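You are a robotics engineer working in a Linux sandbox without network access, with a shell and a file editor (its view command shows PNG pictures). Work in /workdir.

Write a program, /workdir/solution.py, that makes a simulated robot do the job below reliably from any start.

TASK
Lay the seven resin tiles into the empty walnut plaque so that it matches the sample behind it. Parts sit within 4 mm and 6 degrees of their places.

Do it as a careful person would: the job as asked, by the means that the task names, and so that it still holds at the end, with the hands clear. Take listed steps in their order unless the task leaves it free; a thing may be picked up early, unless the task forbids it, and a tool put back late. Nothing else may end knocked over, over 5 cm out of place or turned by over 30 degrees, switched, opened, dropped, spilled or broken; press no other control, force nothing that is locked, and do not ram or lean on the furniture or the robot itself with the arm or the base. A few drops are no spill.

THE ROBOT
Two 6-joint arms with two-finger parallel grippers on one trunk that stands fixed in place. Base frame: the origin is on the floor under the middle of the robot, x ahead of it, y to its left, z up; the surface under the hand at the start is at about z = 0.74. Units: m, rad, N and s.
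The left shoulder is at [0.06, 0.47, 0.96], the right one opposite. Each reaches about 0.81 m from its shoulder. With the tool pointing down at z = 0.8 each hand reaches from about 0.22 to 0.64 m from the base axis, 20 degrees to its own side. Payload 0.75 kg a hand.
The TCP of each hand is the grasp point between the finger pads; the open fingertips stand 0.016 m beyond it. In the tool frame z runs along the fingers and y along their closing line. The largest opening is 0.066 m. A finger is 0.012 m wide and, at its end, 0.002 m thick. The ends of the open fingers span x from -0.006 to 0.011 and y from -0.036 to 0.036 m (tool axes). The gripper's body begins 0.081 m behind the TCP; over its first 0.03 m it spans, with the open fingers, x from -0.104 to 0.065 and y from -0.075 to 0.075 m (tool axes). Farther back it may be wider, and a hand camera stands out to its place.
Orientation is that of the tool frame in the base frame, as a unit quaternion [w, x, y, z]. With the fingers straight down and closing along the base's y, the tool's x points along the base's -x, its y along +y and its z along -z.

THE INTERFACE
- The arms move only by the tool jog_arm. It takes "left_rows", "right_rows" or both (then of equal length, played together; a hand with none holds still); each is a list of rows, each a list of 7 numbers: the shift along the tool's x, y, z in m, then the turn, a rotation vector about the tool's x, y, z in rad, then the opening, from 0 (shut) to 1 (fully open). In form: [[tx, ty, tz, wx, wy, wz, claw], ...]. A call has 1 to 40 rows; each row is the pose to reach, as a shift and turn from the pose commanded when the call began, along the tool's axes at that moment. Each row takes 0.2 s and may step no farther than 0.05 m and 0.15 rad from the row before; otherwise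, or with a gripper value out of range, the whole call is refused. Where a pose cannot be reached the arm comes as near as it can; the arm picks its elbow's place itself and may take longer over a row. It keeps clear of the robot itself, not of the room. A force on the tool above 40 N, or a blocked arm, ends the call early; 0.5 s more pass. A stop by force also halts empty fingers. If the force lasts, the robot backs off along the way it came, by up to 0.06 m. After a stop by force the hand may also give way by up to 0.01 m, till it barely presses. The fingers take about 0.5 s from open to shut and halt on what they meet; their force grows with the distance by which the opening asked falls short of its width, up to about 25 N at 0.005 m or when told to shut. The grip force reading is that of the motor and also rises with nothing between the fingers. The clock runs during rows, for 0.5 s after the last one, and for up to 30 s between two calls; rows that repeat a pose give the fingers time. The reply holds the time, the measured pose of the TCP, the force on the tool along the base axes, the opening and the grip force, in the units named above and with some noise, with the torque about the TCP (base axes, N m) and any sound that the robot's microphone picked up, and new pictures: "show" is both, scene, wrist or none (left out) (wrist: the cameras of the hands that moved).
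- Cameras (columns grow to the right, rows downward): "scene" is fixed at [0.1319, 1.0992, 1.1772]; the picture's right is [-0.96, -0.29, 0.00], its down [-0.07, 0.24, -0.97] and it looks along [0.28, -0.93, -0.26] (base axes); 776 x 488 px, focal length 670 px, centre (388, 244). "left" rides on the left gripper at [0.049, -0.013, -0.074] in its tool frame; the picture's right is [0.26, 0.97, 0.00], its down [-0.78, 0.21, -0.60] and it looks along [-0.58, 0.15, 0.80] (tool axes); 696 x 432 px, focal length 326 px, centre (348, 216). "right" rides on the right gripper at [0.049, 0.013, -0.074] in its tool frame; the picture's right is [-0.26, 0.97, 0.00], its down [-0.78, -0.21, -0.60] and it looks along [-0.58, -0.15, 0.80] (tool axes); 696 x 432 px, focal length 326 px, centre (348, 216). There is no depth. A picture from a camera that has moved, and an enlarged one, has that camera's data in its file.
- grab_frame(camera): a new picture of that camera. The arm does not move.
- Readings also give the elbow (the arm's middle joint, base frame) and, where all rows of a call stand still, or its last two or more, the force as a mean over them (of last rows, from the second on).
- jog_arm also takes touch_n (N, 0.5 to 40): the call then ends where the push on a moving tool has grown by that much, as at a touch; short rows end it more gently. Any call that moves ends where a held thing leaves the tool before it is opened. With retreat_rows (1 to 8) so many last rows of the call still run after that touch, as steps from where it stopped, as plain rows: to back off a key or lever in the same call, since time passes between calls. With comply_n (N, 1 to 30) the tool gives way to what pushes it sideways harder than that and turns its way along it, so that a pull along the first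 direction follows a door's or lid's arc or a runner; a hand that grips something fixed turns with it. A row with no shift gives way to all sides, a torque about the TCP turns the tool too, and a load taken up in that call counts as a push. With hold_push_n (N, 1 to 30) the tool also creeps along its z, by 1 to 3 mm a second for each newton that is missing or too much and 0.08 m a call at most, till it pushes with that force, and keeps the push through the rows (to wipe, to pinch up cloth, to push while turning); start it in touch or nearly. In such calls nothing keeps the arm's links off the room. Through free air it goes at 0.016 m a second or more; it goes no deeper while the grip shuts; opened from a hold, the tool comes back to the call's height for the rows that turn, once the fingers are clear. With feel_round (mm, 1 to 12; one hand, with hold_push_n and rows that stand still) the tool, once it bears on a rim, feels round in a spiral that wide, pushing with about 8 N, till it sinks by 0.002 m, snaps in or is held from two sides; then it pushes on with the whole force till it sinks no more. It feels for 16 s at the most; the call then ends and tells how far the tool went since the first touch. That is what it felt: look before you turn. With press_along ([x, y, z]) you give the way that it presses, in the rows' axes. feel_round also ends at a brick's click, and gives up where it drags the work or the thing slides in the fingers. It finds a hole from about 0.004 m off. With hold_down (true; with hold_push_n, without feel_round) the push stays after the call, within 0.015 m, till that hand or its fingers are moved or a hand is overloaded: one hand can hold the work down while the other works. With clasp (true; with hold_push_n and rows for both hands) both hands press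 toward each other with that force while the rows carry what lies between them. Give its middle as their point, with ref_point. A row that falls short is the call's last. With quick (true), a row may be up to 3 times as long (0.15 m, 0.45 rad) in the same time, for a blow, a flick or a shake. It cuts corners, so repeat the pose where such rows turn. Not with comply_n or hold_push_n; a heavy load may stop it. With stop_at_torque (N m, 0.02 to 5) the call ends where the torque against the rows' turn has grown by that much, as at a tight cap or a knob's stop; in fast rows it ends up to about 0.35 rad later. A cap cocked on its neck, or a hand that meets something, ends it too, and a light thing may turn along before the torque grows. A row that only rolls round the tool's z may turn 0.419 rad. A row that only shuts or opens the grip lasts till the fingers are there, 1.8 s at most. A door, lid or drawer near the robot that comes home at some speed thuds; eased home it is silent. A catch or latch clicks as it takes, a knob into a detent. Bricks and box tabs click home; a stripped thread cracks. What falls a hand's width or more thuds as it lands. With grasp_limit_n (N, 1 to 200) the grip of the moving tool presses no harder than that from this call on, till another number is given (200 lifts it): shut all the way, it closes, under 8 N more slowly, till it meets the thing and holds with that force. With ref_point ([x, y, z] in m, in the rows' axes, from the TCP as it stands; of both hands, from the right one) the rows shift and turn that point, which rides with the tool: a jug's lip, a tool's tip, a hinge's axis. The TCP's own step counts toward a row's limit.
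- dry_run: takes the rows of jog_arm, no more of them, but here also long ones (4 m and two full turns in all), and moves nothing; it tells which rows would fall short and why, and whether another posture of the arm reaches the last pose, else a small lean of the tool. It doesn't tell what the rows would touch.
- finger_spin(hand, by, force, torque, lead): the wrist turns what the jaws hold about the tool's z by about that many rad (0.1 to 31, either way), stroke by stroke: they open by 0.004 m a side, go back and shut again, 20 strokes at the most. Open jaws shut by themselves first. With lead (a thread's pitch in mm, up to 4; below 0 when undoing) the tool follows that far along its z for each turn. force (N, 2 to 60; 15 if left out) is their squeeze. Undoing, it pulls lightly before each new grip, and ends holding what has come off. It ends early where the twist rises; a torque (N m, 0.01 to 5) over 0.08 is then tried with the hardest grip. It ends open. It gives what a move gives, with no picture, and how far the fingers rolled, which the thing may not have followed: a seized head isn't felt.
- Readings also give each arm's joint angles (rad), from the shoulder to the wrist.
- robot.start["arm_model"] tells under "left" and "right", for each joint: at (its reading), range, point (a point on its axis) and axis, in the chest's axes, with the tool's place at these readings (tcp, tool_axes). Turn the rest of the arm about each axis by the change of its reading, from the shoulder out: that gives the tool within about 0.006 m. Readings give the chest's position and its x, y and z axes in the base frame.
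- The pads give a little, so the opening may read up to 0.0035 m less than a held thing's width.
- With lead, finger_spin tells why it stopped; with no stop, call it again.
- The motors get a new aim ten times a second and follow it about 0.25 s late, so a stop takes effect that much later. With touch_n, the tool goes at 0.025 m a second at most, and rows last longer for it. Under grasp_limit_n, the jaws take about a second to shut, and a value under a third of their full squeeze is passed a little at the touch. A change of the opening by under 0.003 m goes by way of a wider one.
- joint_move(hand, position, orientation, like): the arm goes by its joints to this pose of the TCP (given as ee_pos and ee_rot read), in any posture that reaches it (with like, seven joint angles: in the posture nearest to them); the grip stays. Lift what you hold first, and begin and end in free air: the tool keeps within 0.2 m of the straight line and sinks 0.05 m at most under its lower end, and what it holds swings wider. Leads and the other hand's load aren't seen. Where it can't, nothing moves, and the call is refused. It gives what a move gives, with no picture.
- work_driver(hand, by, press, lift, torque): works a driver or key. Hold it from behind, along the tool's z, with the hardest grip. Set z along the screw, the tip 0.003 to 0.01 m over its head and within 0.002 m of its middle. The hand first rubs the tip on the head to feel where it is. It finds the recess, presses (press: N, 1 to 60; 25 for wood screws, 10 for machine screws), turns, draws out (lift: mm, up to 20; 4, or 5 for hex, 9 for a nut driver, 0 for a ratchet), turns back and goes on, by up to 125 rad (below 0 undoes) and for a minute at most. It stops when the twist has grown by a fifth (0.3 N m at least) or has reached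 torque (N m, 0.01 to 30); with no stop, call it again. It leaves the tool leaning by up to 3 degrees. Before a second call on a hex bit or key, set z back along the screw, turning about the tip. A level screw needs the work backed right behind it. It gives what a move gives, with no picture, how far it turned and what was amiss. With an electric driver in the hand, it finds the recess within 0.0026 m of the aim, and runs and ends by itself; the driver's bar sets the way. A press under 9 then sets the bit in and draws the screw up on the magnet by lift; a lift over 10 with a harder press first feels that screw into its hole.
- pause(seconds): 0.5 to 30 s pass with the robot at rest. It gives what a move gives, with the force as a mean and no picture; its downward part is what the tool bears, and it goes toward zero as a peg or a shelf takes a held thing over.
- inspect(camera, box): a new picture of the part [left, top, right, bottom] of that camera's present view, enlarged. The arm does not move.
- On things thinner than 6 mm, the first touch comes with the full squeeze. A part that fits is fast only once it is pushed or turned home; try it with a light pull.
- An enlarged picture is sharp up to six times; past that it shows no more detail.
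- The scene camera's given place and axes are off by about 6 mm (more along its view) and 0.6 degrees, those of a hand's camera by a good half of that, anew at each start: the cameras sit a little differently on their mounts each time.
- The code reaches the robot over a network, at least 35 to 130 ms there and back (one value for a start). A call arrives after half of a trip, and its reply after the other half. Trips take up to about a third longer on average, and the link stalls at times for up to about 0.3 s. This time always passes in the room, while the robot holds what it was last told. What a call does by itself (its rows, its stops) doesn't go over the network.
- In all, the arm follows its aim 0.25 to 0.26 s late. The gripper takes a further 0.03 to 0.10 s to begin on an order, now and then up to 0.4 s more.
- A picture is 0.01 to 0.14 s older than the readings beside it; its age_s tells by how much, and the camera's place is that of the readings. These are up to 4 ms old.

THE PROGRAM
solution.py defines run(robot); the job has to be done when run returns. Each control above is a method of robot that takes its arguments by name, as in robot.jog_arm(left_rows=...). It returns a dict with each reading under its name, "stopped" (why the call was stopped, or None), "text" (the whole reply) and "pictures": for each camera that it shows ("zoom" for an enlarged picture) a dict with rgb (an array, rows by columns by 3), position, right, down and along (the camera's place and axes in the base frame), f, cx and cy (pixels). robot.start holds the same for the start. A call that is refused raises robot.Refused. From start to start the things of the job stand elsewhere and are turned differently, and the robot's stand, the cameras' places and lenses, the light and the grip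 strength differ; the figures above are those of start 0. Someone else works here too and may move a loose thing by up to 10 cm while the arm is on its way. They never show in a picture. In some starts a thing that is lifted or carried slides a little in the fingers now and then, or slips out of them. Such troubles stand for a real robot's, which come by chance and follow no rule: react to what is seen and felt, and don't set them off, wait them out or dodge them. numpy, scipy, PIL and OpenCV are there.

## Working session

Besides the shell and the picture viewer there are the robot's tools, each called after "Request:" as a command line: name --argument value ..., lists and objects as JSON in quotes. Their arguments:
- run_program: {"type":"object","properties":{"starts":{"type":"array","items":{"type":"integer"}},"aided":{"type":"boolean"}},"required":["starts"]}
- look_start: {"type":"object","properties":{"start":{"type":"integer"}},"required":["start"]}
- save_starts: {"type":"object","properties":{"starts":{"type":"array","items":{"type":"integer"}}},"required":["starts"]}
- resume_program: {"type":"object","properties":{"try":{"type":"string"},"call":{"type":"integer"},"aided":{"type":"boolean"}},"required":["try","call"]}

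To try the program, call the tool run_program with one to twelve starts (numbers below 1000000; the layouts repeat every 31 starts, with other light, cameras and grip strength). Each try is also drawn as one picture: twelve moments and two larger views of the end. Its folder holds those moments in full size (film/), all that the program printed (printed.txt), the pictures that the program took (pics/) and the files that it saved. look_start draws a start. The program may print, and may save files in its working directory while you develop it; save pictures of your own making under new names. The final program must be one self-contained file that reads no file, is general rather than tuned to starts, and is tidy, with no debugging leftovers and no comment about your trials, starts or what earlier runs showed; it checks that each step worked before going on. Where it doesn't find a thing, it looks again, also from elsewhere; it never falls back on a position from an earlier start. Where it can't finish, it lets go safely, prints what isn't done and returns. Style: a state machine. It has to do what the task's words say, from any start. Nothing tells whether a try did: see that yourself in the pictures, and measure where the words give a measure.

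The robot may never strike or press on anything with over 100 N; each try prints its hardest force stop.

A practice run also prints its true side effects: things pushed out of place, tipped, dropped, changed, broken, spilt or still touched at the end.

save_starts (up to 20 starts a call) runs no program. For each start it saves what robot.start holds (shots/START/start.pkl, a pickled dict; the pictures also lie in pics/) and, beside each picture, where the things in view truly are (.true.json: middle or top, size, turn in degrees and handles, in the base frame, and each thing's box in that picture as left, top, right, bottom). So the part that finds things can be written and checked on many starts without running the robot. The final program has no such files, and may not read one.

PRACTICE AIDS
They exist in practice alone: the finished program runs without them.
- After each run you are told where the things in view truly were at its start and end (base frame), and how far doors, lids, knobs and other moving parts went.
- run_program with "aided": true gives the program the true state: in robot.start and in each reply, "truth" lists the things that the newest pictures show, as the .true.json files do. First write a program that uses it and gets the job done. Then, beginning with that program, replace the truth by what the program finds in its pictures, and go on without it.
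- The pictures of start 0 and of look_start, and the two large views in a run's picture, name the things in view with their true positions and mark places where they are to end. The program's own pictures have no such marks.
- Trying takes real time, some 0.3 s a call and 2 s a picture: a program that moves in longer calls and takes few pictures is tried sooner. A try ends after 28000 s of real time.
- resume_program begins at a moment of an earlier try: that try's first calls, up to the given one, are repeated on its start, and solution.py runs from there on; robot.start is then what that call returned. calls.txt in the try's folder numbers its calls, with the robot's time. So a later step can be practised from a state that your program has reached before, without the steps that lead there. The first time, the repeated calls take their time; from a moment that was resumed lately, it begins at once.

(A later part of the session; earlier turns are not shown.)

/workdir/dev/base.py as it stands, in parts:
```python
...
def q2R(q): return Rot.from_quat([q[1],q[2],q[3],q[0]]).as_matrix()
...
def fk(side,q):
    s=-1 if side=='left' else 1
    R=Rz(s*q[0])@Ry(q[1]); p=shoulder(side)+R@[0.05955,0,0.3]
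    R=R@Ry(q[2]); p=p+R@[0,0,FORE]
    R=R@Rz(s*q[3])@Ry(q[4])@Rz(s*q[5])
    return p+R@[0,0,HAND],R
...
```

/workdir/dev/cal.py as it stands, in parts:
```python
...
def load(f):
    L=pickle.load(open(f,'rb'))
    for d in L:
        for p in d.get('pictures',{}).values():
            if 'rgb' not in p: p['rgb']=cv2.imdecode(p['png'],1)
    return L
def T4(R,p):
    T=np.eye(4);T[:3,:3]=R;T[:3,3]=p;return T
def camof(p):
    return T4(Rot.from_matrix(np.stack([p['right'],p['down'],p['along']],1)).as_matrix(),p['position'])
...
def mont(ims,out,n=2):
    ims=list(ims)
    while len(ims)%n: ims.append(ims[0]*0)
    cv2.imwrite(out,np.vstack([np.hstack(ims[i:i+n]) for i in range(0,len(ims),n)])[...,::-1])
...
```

```bash
cd /workdir; python3 - <<'E'
import json,glob,pickle
A={}
for s in range(33):
    T={}
    for f in glob.glob(f'shots/{s}/pics/*.true.json'):
        for t in json.load(open(f))['things']: T[t['name']]=t
    A[s]=T
    y0=T['empty walnut plaque']['centre'][1]
    print(s,y0,T['empty walnut plaque']['centre'][0],T['empty walnut plaque']['yaw'],' '.join('%s(%.2f,%.2f,%d%s)'%(k[:2],*T[k+' inlay tile']['centre'][:2],(T[k+' inlay tile']['yaw']+90+180)%360-180,'' if T[k+' inlay tile']['foot_top_z'][0]==0.749 else ' z%.3f t%d'%(T[k+' inlay tile']['foot_top_z'][0],T[k+' inlay tile']['tilt'])) if k+' inlay tile' in T else k+'?' for k in ['green','pink','orange','white','teal','blue','purple']))
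pickle.dump(A,open('dev/truths.pkl','wb'))
E
cd dev; python3 - <<'E'
from cal import *
L=load('cal18.pkl')
ims=[]
for i in (3,5,8,10,12,14):
    p=list(L[i]['pictures'].values())[0]; ims.append(p['rgb'])
mont(ims,'/tmp/a.png')
E
```

```text
0 -0.01 0.532 -90.0 gr(0.46,0.19,30) pi(0.49,0.29,-75) or(0.57,0.19,65) wh(0.60,0.28,40) te(0.47,-0.20,-80) bl(0.59,-0.22,35) pu(0.52,-0.37,74)
1 0.04 0.532 -90.0 gr(0.46,0.24,30) pi(0.50,0.34,-75) or(0.57,0.24,65) wh(0.60,0.33,40) te(0.47,-0.15,-80) bl(0.59,-0.17,35) pu(0.51,-0.28,-49)
2 -0.01 0.532 -90.0 gr(0.46,0.19,30) pi(0.49,0.29,-75) or(0.57,0.19,65) wh(0.60,0.30,-59) te(0.47,-0.20,-80) bl(0.60,-0.21,62) pu(0.53,-0.38,179)
3 -0.01 0.532 -90.0 gr(0.46,0.19,30) pi(0.49,0.29,-75) or(0.57,0.19,65) wh(0.59,0.29,30) te(0.47,-0.20,-80) bl(0.59,-0.22,35) pu(0.53,-0.40,101 z0.736 t16)
4 -0.01 0.532 -90.0 gr(0.46,0.18,-91) pi(0.49,0.29,-75) or(0.57,0.19,65) wh(0.60,0.28,40) te(0.46,-0.20,155) bl(0.59,-0.22,35) pu(0.51,-0.38,-178 z0.740 t18)
5 -0.01 0.532 -90.0 gr(0.46,0.19,30) pi(0.49,0.29,-75) or(0.57,0.16,100) wh(0.60,0.28,40) te(0.47,-0.20,-80) bl(0.59,-0.19,39) pu(0.50,-0.32,50)
6 -0.01 0.532 -90.0 gr(0.45,0.17,-153) pi(0.49,0.29,-75) or(0.57,0.19,65) wh(0.60,0.28,40) te(0.47,-0.20,-80) bl(0.56,-0.18,-152) pu(0.51,-0.33,178)
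7 -0.01 0.532 -90.0 gr(0.46,0.19,30) pi(0.49,0.29,-75) or(0.57,0.19,65) wh(0.58,0.31,76) te(0.47,-0.20,-80) bl(0.59,-0.22,35) pu(0.50,-0.32,50)
8 -0.11 0.532 -90.0 gr(0.46,0.09,30) pi(0.49,0.19,-75) or(0.56,0.08,-133) wh(0.60,0.18,40) te(0.47,-0.30,-80) bl(0.59,-0.32,35) pu(0.60,-0.51,112 z0.740 t0)
9 -0.01 0.532 -90.0 gr(0.46,0.19,30) pi(0.49,0.29,-75) or(0.57,0.19,65) wh(0.60,0.28,40) te(0.47,-0.20,-80) bl(0.59,-0.18,-97) pu(0.50,-0.32,50)
10 0.04 0.532 -90.0 gr(0.46,0.24,30) pi(0.49,0.34,-75) or(0.59,0.23,18) wh(0.60,0.33,40) te(0.47,-0.15,-80) bl(0.59,-0.17,35) pu(0.53,-0.30,158)
11 -0.01 0.532 -90.0 gr(0.46,0.19,30) pi(0.49,0.29,-75) or(0.56,0.18,130) wh(0.60,0.28,40) te(0.47,-0.20,-80) bl(0.59,-0.22,35) pu(0.48,-0.45,-171 z0.740 t0)
12 0.04 0.532 -90.0 gr(0.46,0.24,30) pi(0.49,0.34,-75) or(0.58,0.21,115) wh(0.59,0.35,84) te(0.47,-0.15,-80) bl(0.60,-0.17,41) pu(0.50,-0.27,50)
13 -0.06 0.532 -90.0 gr(0.47,0.12,-6) pi(0.48,0.27,94) or(0.57,0.14,65) wh(0.60,0.23,40) te(0.47,-0.26,-80) bl(0.58,-0.27,-46) pu(0.42,-0.46,-90 z0.740 t0)
14 -0.01 0.532 -90.0 gr(0.46,0.19,30) pi(0.49,0.29,-75) or(0.57,0.19,65) wh(0.60,0.28,40) te(0.47,-0.20,-80) bl(0.57,-0.18,125) pu(0.49,-0.35,104)
15 -0.06 0.532 -90.0 gr(0.46,0.14,30) pi(0.49,0.24,-75) or(0.57,0.11,-130) wh(0.58,0.22,-85) te(0.47,-0.26,-80) bl(0.58,-0.26,-136) pu(0.50,-0.40,92)
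16 -0.01 0.532 -90.0 gr(0.46,0.19,30) pi(0.49,0.29,-75) or(0.57,0.19,65) wh(0.60,0.28,40) te(0.47,-0.20,-80) bl(0.59,-0.22,35) pu(0.51,-0.39,-151 z0.740 t12)
17 -0.01 0.532 -90.0 gr(0.46,0.19,30) pi(0.49,0.29,-75) or(0.57,0.19,65) wh(0.60,0.29,-66) te(0.47,-0.20,-80) bl(0.59,-0.21,-54) pu(0.51,-0.35,-19)
18 -0.01 0.532 -90.0 gr(0.46,0.19,30) pi(0.49,0.29,-75) or(0.57,0.19,65) wh(0.60,0.28,40) te(0.47,-0.20,-80) bl(0.59,-0.22,35) pu(0.50,-0.32,50)
19 0.04 0.532 -90.0 gr(0.46,0.24,30) pi(0.49,0.34,-75) or(0.57,0.23,50) wh(0.58,0.36,143) te(0.47,-0.15,-80) bl(0.59,-0.17,35) pu(0.50,-0.31,-81)
20 -0.01 0.532 -90.0 gr(0.46,0.19,30) pi(0.46,0.31,-161) or(0.57,0.19,65) wh(0.60,0.28,40) te(0.47,-0.20,-80) bl(0.59,-0.20,30) pu(0.50,-0.34,138)
21 0.04 0.532 -90.0 gr(0.46,0.24,30) pi(0.49,0.34,-75) or(0.57,0.24,65) wh(0.60,0.33,40) te(0.47,-0.15,-80) bl(0.59,-0.14,147) pu(0.50,-0.27,50)
22 -0.06 0.532 -90.0 gr(0.46,0.14,30) pi(0.49,0.24,-75) or(0.57,0.14,65) wh(0.60,0.23,40) te(0.46,-0.26,169) bl(0.59,-0.27,35) pu(0.51,-0.40,-156)
23 -0.06 0.532 -90.0 gr(0.46,0.14,30) pi(0.49,0.24,-75) or(0.57,0.14,65) wh(0.60,0.26,146) te(0.47,-0.26,-80) bl(0.60,-0.26,35) pu(0.52,-0.39,-170)
24 -0.01 0.532 -90.0 gr(0.46,0.19,30) pi(0.49,0.29,-75) or(0.57,0.19,65) wh(0.60,0.28,40) te(0.47,-0.20,-80) bl(0.58,-0.19,-60) pu(0.54,-0.41,-29 z0.740 t0)
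25 -0.01 0.532 -90.0 gr(0.46,0.19,30) pi(0.47,0.30,47) or(0.57,0.19,65) wh(0.60,0.28,40) te(0.47,-0.20,-80) bl(0.59,-0.22,35) pu(0.46,-0.44,72 z0.740 t0)
26 0.04 0.532 -90.0 gr(0.46,0.24,30) pi(0.47,0.36,174) or(0.57,0.24,65) wh(0.60,0.33,40) te(0.47,-0.15,-80) bl(0.59,-0.17,35) pu(0.50,-0.29,-41)
27 -0.01 0.532 -90.0 gr(0.45,0.20,120) pi(0.49,0.29,-75) or(0.57,0.19,65) wh(0.60,0.28,40) te(0.47,-0.20,-80) bl(0.57,-0.22,-150) pu(0.50,-0.32,50)
28 -0.01 0.532 -90.0 gr(0.46,0.19,30) pi(0.49,0.29,-75) or(0.57,0.19,65) wh(0.60,0.28,40) te(0.48,-0.20,57) bl(0.59,-0.22,35) pu(0.49,-0.35,-37)
29 -0.01 0.532 -90.0 gr(0.46,0.19,30) pi(0.46,0.31,-180) or(0.57,0.19,65) wh(0.59,0.31,-120) te(0.47,-0.20,-80) bl(0.59,-0.22,35) pu(0.52,-0.38,146)
30 -0.11 0.532 -90.0 gr(0.46,0.09,30) pi(0.49,0.19,-75) or(0.57,0.09,65) wh(0.60,0.18,40) te(0.47,-0.30,-80) bl(0.59,-0.32,35) pu(0.49,-0.45,-22)
31 -0.01 0.532 -90.0 gr(0.46,0.19,30) pi(0.49,0.29,-75) or(0.57,0.19,65) wh(0.60,0.28,40) te(0.47,-0.20,-80) bl(0.59,-0.22,35) pu(0.52,-0.37,74)
32 0.04 0.532 -90.0 gr(0.46,0.24,30) pi(0.50,0.34,-75) or(0.57,0.24,65) wh(0.60,0.33,40) te(0.47,-0.15,-80) bl(0.59,-0.17,35) pu(0.51,-0.28,-49)
```

View /tmp/a.png

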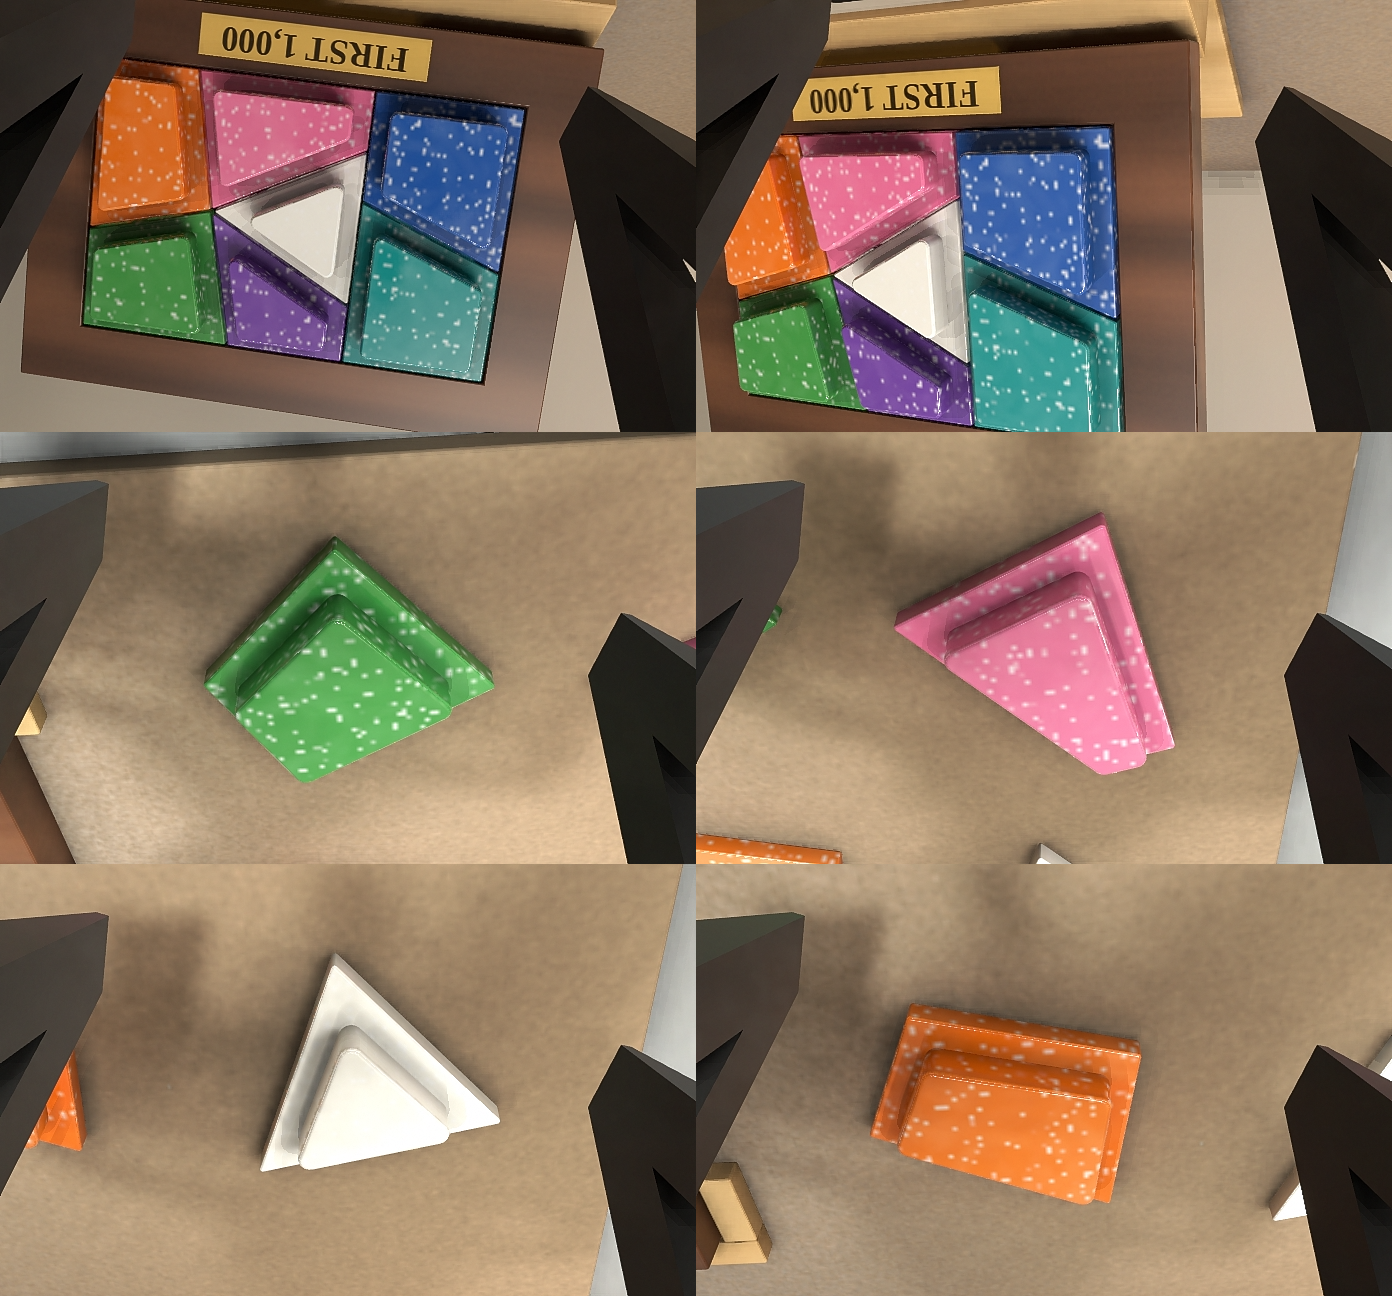

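```bash
cd /workdir/dev; python3 - <<'E'
from cal import *
ims=[]
for s in range(30):
    d=pickle.load(open(f'../shots/{s}/start.pkl','rb'))
    p=d['pictures']['left' if s%2 else 'right']
    ims.append(cv2.resize(p['rgb'],None,fx=.5,fy=.5,interpolation=cv2.INTER_AREA))
    if s<6:
      for sd in ('left','right'):
        p=d['pictures'][sd]; M=np.linalg.inv(T4(q2R(d[sd+'_ee_rot']),d[sd+'_ee_pos']))@camof(p)
        print(s,sd,p['f'],p['cx'],p['cy'],M[:3,3].round(4),M[:3,2].round(3),M[:3,0].round(3))
mont(ims,'/tmp/a.png',5)
L=load('cal18b.pkl')
print([(i,d['tag']) for i,d in enumerate(L) if d.get('pictures')])
E
ls /workdir/runs/007_start18 /workdir/runs/007_start18/pics | head -30; head -5 /workdir/runs/007_start18/calls.txt
```

```text
0 left 326.2 348.0 216.0 [ 0.0492 -0.0129 -0.0733] [-0.576  0.151  0.803] [0.256 0.967 0.003]
0 right 326.2 348.0 216.0 [ 0.049   0.013  -0.0736] [-0.576 -0.153  0.803] [-0.256  0.967  0.001]
1 left 326.2 348.0 216.0 [ 0.0489 -0.0129 -0.073 ] [-0.577  0.151  0.803] [0.254 0.967 0.001]
1 right 326.2 348.0 216.0 [ 0.049   0.0133 -0.0738] [-0.576 -0.155  0.803] [-0.258  0.966  0.001]
2 left 326.2 348.0 216.0 [ 0.0482 -0.0126 -0.0734] [-0.577  0.153  0.802] [0.257 0.966 0.001]
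2 right 326.2 348.0 216.0 [ 0.0484  0.0131 -0.0737] [-0.579 -0.151  0.801] [-0.255  0.967 -0.002]
3 left 326.2 348.0 216.0 [ 0.049  -0.0128 -0.0736] [-0.576  0.152  0.803] [0.256 0.967 0.001]
3 right 326.2 348.0 216.0 [ 0.0486  0.0127 -0.0741] [-0.576 -0.153  0.803] [-0.255  0.967  0.   ]
4 left 326.2 348.0 216.0 [ 0.0489 -0.0128 -0.0733] [-0.577  0.154  0.802] [ 0.257  0.966 -0.   ]
4 right 326.2 348.0 216.0 [ 0.0488  0.0131 -0.074 ] [-0.577 -0.151  0.803] [-0.254  0.967 -0.001]
5 left 326.2 348.0 216.0 [ 0.0482 -0.0126 -0.0735] [-0.579  0.15   0.801] [0.256 0.967 0.004]
5 right 326.2 348.0 216.0 [ 0.048   0.0133 -0.0736] [-0.579 -0.156  0.8  ] [-0.258  0.966  0.002]
[(0, 'start'), (1, 'scz'), (2, 'scz'), (4, 'graze'), (5, 'grazez'), (7, 'fing'), (8, 'fing'), (9, 'fing'), (10, 'fingz'), (11, 'fing'), (12, 'fingz'), (13, 'fing'), (14, 'fingz'), (16, 'fing'), (17, 'fing'), (18, 'fing'), (19, 'fingz'), (20, 'fing'), (21, 'fingz'), (22, 'fing'), (23, 'fingz'), (25, 'sample'), (26, 'seam'), (27, 'seam'), (28, 'seam'), (31, 'step'), (39, 'step'), (44, 'step'), (49, 'step'), (54, 'step'), (59, 'step'), (64, 'step'), (69, 'step'), (74, 'step'), (79, 'step'), (84, 'step'), (89, 'step'), (94, 'step')]
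/workdir/runs/007_start18:
calls.txt
film
film.png
log.pkl
pics
printed.txt
solution.py

/workdir/runs/007_start18/pics:
000_left.json
000_left.png
000_right.json
000_right.png
000_scene.json
000_scene.png
001_zoom.json
001_zoom.png
002_zoom.json
002_zoom.png
006_left.json
006_left.png
007_zoom.json
007_zoom.png
011_left.json
011_left.png
012_left.json
012_left.png
013_left.json
013_left.png
1 0.1 s inspect
2 0.2 s inspect
3 2.1 s jog_arm
4 6.0 s jog_arm
5 7.0 s jog_arm
```

View /tmp/a.png

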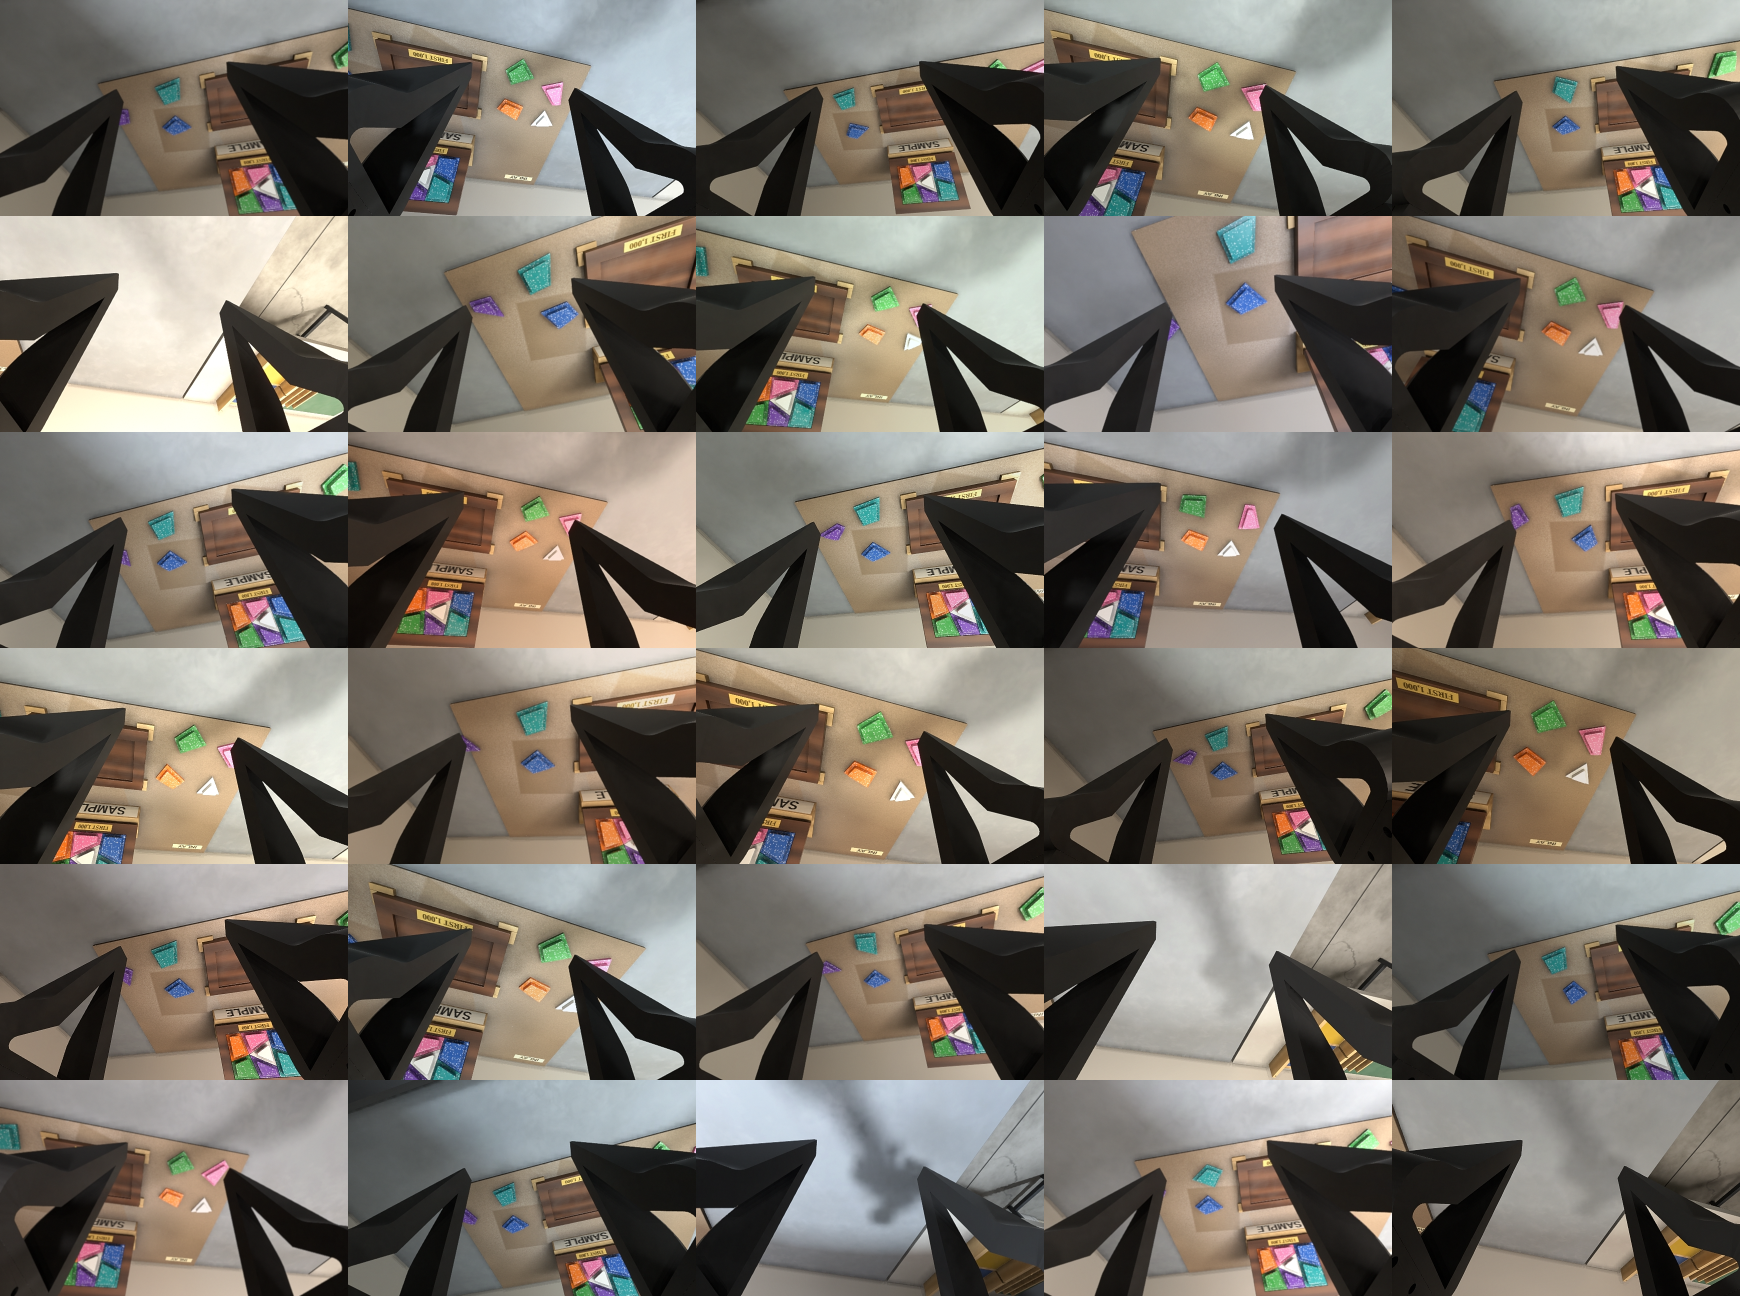

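```bash
cd /workdir/dev; python3 - <<'E'
from cal import *
for s in range(33):
    d=pickle.load(open(f'../shots/{s}/start.pkl','rb'))
    print(s,d['left_ee_pos'],d['left_ee_rot'],d['right_ee_pos'],d['right_ee_rot'],d['left_joint angles'] if s in (5,23,27,29) else '', d['chest position'] if 'chest position' in d else '')
print(d.keys()); print(d['arm_model'])
L=load('cal18b.pkl')
mont([list(L[i]['pictures'].values())[0]['rgb'] for i in (7,16,9,18,11,20)],'/tmp/a.png')
E
```

```text
0 [0.3335, 0.1169, 1.0061] [-0.007, 0.002, 1.0, 0.01] [0.3162, -0.159, 1.0365] [-0.006, -0.002, 1.0, -0.008]  [0.0001, 0.0001, 0.96]
1 [0.3592, 0.215, 1.0531] [-0.008, 0.001, 1.0, 0.007] [0.3409, -0.0911, 1.0338] [-0.007, -0.004, 1.0, -0.009]  [-0.0, -0.0002, 0.96]
2 [0.2754, 0.0895, 1.0619] [-0.005, 0.002, 1.0, 0.01] [0.2723, -0.0977, 1.0705] [-0.006, -0.002, 1.0, -0.01]  [0.0, 0.0001, 0.9602]
3 [0.3763, 0.1812, 1.0049] [-0.007, 0.001, 1.0, 0.007] [0.3198, -0.1506, 1.0534] [-0.006, -0.002, 1.0, -0.008]  [0.0001, -0.0002, 0.96]
4 [0.3343, 0.1139, 1.0089] [-0.007, 0.002, 1.0, 0.009] [0.3133, -0.1642, 1.0513] [-0.006, -0.002, 1.0, -0.008]  [0.0001, -0.0, 0.96]
5 [0.332, 0.7106, 1.0452] [-0.01, -0.002, 1.0, -0.008] [0.3298, -0.1248, 1.0257] [-0.007, -0.004, 1.0, -0.009] [-0.723, 0.03, 0.0, 1.585, -0.002, 1.553, -0.721] [-0.0003, -0.0001, 0.96]
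6 [0.2608, 0.1253, 1.0765] [-0.006, 0.002, 1.0, 0.009] [0.4099, -0.2318, 0.9904] [-0.009, -0.003, 1.0, -0.006]  [0.0, 0.0, 0.9601]
7 [0.3353, 0.1119, 1.0209] [-0.007, 0.001, 1.0, 0.01] [0.31, -0.1691, 1.0458] [-0.007, -0.002, 1.0, -0.008]  [-0.0001, -0.0, 0.9602]
8 [0.3413, 0.091, 0.9935] [-0.007, 0.001, 1.0, 0.01] [0.4663, -0.3462, 0.984] [-0.009, -0.001, 1.0, -0.003]  [0.0, -0.0002, 0.96]
9 [0.3791, 0.1759, 1.0003] [-0.008, 0.001, 1.0, 0.007] [0.3728, -0.1866, 1.0037] [-0.008, -0.003, 1.0, -0.007]  [0.0, -0.0001, 0.96]
10 [0.309, 0.7347, 1.0524] [-0.01, -0.001, 1.0, -0.009] [0.3345, -0.1125, 1.0322] [-0.007, -0.003, 1.0, -0.009]  [0.0, 0.0, 0.9601]
11 [0.3332, 0.1188, 1.034] [-0.007, 0.001, 1.0, 0.01] [0.3728, -0.1866, 1.0016] [-0.008, -0.003, 1.0, -0.007]  [-0.0002, 0.0, 0.96]
12 [0.2699, 0.106, 1.0762] [-0.005, 0.002, 1.0, 0.009] [0.3318, -0.1199, 1.0387] [-0.007, -0.003, 1.0, -0.009]  [0.0, -0.0001, 0.9599]
13 [0.3302, 0.1262, 1.0283] [-0.007, 0.002, 1.0, 0.009] [0.3127, -0.1648, 1.0705] [-0.007, -0.002, 1.0, -0.008]  [-0.0001, 0.0001, 0.9599]
14 [0.3338, 0.1159, 1.0261] [-0.007, 0.002, 1.0, 0.01] [0.3642, -0.2035, 1.0277] [-0.008, 0.003, 1.0, -0.006]  [-0.0001, 0.0001, 0.96]
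15 [0.3452, 0.0719, 0.9958] [-0.007, 0.003, 1.0, 0.01] [0.37, -0.2503, 1.0203] [-0.009, -0.003, 1.0, -0.007]  [-0.0, 0.0001, 0.9601]
16 [0.3317, 0.7111, 1.0692] [-0.011, -0.001, 1.0, -0.009] [0.3717, -0.1884, 1.0046] [-0.008, -0.003, 1.0, -0.007]  [0.0, 0.0, 0.9599]
17 [0.3857, 0.1591, 0.9605] [-0.007, 0.003, 1.0, 0.008] [0.3742, -0.1848, 1.0096] [-0.008, -0.002, 1.0, -0.008]  [0.0, 0.0002, 0.9601]
18 [0.3745, 0.1847, 1.0141] [-0.008, 0.002, 1.0, 0.008] [0.3115, -0.1678, 1.0677] [-0.005, -0.003, 1.0, -0.009]  [0.0, 0.0001, 0.9599]
19 [0.3923, 0.2342, 0.9837] [-0.01, 0.001, 1.0, 0.006] [0.2761, -0.0824, 1.0429] [-0.006, -0.003, 1.0, -0.009]  [-0.0001, 0.0001, 0.9601]
20 [0.3252, 0.1397, 1.0502] [-0.006, 0.003, 1.0, 0.008] [0.3197, -0.1498, 1.0171] [-0.006, -0.004, 1.0, -0.008]  [0.0, 0.0002, 0.96]
21 [0.3852, 0.1603, 0.9605] [-0.008, 0.002, 1.0, 0.007] [0.3428, -0.0796, 1.0285] [-0.008, -0.004, 1.0, -0.009]  [0.0, -0.0, 0.96]
22 [0.3463, 0.07, 1.0158] [-0.007, 0.003, 1.0, 0.01] [0.3023, -0.1836, 1.0826] [-0.005, -0.003, 1.0, -0.007]  [-0.0001, -0.0001, 0.9599]
23 [0.3523, 0.6845, 1.0289] [-0.011, -0.002, 1.0, -0.008] [0.3588, -0.2132, 1.0529] [-0.009, -0.002, 1.0, -0.006] [-0.632, 0.033, 0.0, 1.635, 0.0, 1.501, -0.63] [0.0, -0.0001, 0.96]
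24 [0.3277, 0.7128, 0.9714] [-0.01, -0.001, 1.0, -0.008] [0.3281, -0.1305, 1.0376] [-0.006, -0.003, 1.0, -0.009]  [0.0, 0.0002, 0.96]
25 [0.3255, 0.139, 1.0478] [-0.007, 0.001, 1.0, 0.009] [0.3172, -0.1563, 1.0698] [-0.006, -0.003, 1.0, -0.008]  [0.0, -0.0001, 0.9601]
26 [0.3545, 0.2217, 1.062] [-0.009, 0.002, 1.0, 0.007] [0.2805, -0.0696, 1.0552] [-0.004, -0.003, 1.0, -0.009]  [0.0, -0.0001, 0.9601]
27 [0.3294, 0.7106, 0.975] [-0.01, -0.001, 1.0, -0.009] [0.3185, -0.152, 1.0159] [-0.006, -0.002, 1.0, -0.007] [-0.728, 0.061, 0.0, 1.784, -0.002, 1.326, -0.728] [0.0001, 0.0001, 0.9601]
28 [0.3328, 0.1181, 1.0012] [-0.006, 0.002, 1.0, 0.009] [0.3204, -0.1502, 1.0622] [-0.006, -0.001, 1.0, -0.009]  [0.0, 0.0001, 0.96]
29 [0.3312, 0.7103, 1.0159] [-0.01, -0.002, 1.0, -0.009] [0.3258, -0.1355, 1.0015] [-0.005, -0.002, 1.0, -0.008] [-0.724, 0.037, 0.0, 1.674, -0.002, 1.459, -0.723] [0.0, 0.0, 0.9599]
30 [0.3706, 0.6552, 0.9858] [-0.011, -0.002, 1.0, -0.006] [0.407, -0.3232, 1.052] [-0.008, -0.001, 1.0, -0.004]  [-0.0, -0.0002, 0.9601]
31 [0.3241, 0.142, 1.056] [-0.007, 0.002, 1.0, 0.009] [0.3157, -0.1605, 1.0307] [-0.006, -0.002, 1.0, -0.008]  [-0.0001, 0.0, 0.96]
32 [0.359, 0.2149, 1.0421] [-0.008, 0.001, 1.0, 0.007] [0.2784, -0.077, 1.0412] [-0.005, -0.003, 1.0, -0.009]  [0.0001, -0.0002, 0.9599]
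dict_keys(['stopped', 'text', 'time_s', 'left_ee_pos', 'left_ee_rot', 'left_ft_force', 'left_torque', 'left_finger_gap', 'left_grasp_force', 'left_joint angles', 'left_elbow', 'right_ee_pos', 'right_ee_rot', 'right_ft_force', 'right_torque', 'right_finger_gap', 'right_grasp_force', 'right_joint angles', 'right_elbow', 'chest position', 'chest axes', 'pictures', 'arm_model'])
{'left': {'at': [0.70651, 0.12898, 0.0, 1.46817, 0.0, 1.56643, 0.70337], 'range': [[-3.05433, 3.05433], [-1.81514, 1.22173], [0.0, 0.0], [0.03491, 3.10669], [-3.05433, 3.05433], [-1.8326, 2.19911], [-3.05433, 3.05433]], 'point': [[0.06, 0.47, -0.048], [0.06, 0.47, 0.0], [0.06, 0.47, 0.0], [0.1343, 0.4066, 0.2898], [0.2863, 0.2768, 0.2846], [0.3624, 0.2119, 0.2819], [0.3606, 0.2134, 0.1772]], 'axis': [[0.0, 0.0, -1.0], [0.6492, 0.7606, 0.0], [0.0, 0.0, 0.0], [0.6492, 0.7606, 0.0], [-0.7603, 0.649, 0.0264], [0.6492, 0.7606, 0.0], [0.0168, -0.0144, 0.9998]], 'slides': [False, False, False, False, False, False, False], 'tcp': [0.3591, 0.2148, 0.0822], 'tool_axes': [[-0.9999, 0.0022, 0.0161], [0.0025, 0.9999, 0.0144], [-0.016, 0.0144, -0.9998]]}, 'right': {'at': [1.06308, 0.33283, 0.0, 1.18159, 0.00087, 1.64811, 1.05802], 'range': [[-3.05433, 3.05433], [-1.81514, 1.22173], [0.0, 0.0], [0.03491, 3.10669], [-3.05433, 3.05433], [-1.8326, 2.19911], [-3.05433, 3.05433]], 'point': [[0.06, -0.47, -0.0481], [0.06, -0.47, 0.0], [0.06, -0.47, 0.0], [0.135, -0.3352, 0.2641], [0.2321, -0.1607, 0.2754], [0.2806, -0.0734, 0.281], [0.2795, -0.0753, 0.1763]], 'axis': [[0.0, 0.0, 1.0], [-0.8739, 0.4861, 0.0], [0.0, 0.0, 0.0], [-0.8739, 0.4861, 0.0], [0.4854, 0.8725, 0.0563], [-0.8739, 0.4861, 0.0008], [-0.0109, -0.0179, -0.9998]], 'slides': [False, False, False, False, False, False, False], 'tcp': [0.2785, -0.077, 0.0813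], 'tool_axes': [[-0.9999, -0.0043, 0.0102], [-0.0045, 0.9998, -0.0179], [-0.0101, -0.0179, -0.9998]]}}
```

View /tmp/a.png

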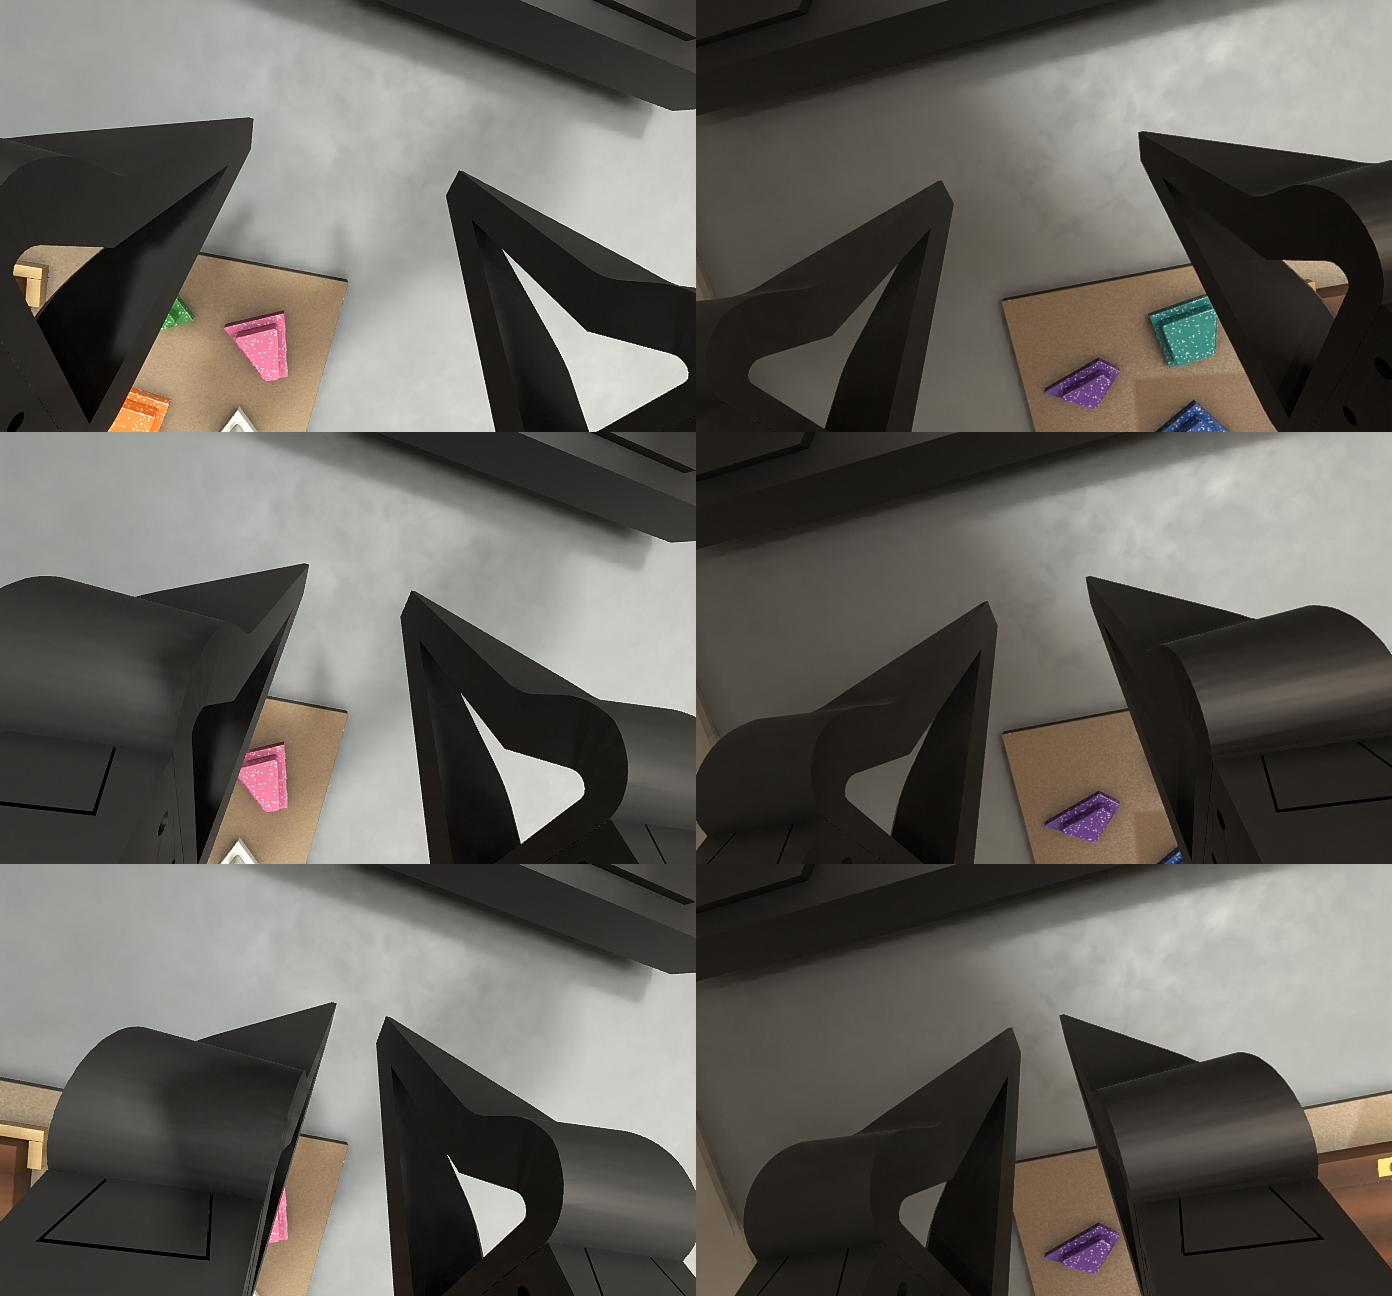

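```bash
cd /workdir/dev; cat > f1.py <<'E'
from cal import *
np.set_printoptions(linewidth=200,suppress=True,precision=2)
L=load('cal18b.pkl')
# nominal mount from arm_model
for sd in ('left','right'):
    A=[];B=[];Cc=[]
    for s in range(33):
        d=pickle.load(open(f'../shots/{s}/start.pkl','rb'))
        p,R=fk(sd,np.delete(d['arm_model'][sd]['at'],2)); M=np.linalg.inv(T4(R,p))@camof(d['pictures'][sd])
        A.append(np.r_[M[:3,3],Rot.from_matrix(M[:3,:3]).as_rotvec()])
        B.append(np.r_[d[sd+'_ee_pos']-p,Rot.from_matrix(q2R(d[sd+'_ee_rot'])@R.T).as_rotvec()])
        p,R=fk(sd,np.delete(d[sd+'_joint angles'],2))
        Cc.append(np.r_[d[sd+'_ee_pos']-p,Rot.from_matrix(q2R(d[sd+'_ee_rot'])@R.T).as_rotvec()])
    print(sd,np.mean(A,0)*1e3,np.std(A,0)*1e3,'ee-vs-at',np.std(B,0)*1e3,'ee-vs-q',np.std(Cc,0)*1e3)
for i in (7,8,9,11,13,16,17,18,20,22): print(L[i][L[i]['side']+'_finger_gap'],end=' ')
mont([list(L[i]['pictures'].values())[0]['rgb'] for i in (10,19,14,23)],'/tmp/a.png')
E
python3 f1.py
```

```text
left [  48.68  -12.79  -73.39 -544.54 -419.2  1263.08] [0.28 0.33 0.12 1.11 1.23 0.91] ee-vs-at [0.15 0.1  0.11 0.6  0.6  0.62] ee-vs-q [0.23 0.26 0.37 1.   1.01 1.12]
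right [  48.57   13.04  -73.72 -448.89 -583.43 1759.68] [0.43 0.34 0.39 1.1  1.34 0.97] ee-vs-at [0.12 0.11 0.13 0.74 0.57 0.58] ee-vs-q [0.28 0.22 0.31 1.03 0.93 1.17]
0.0658 0.0499 0.0332 0.0161 0.0 0.0659 0.05 0.033 0.0161 0.0 
```

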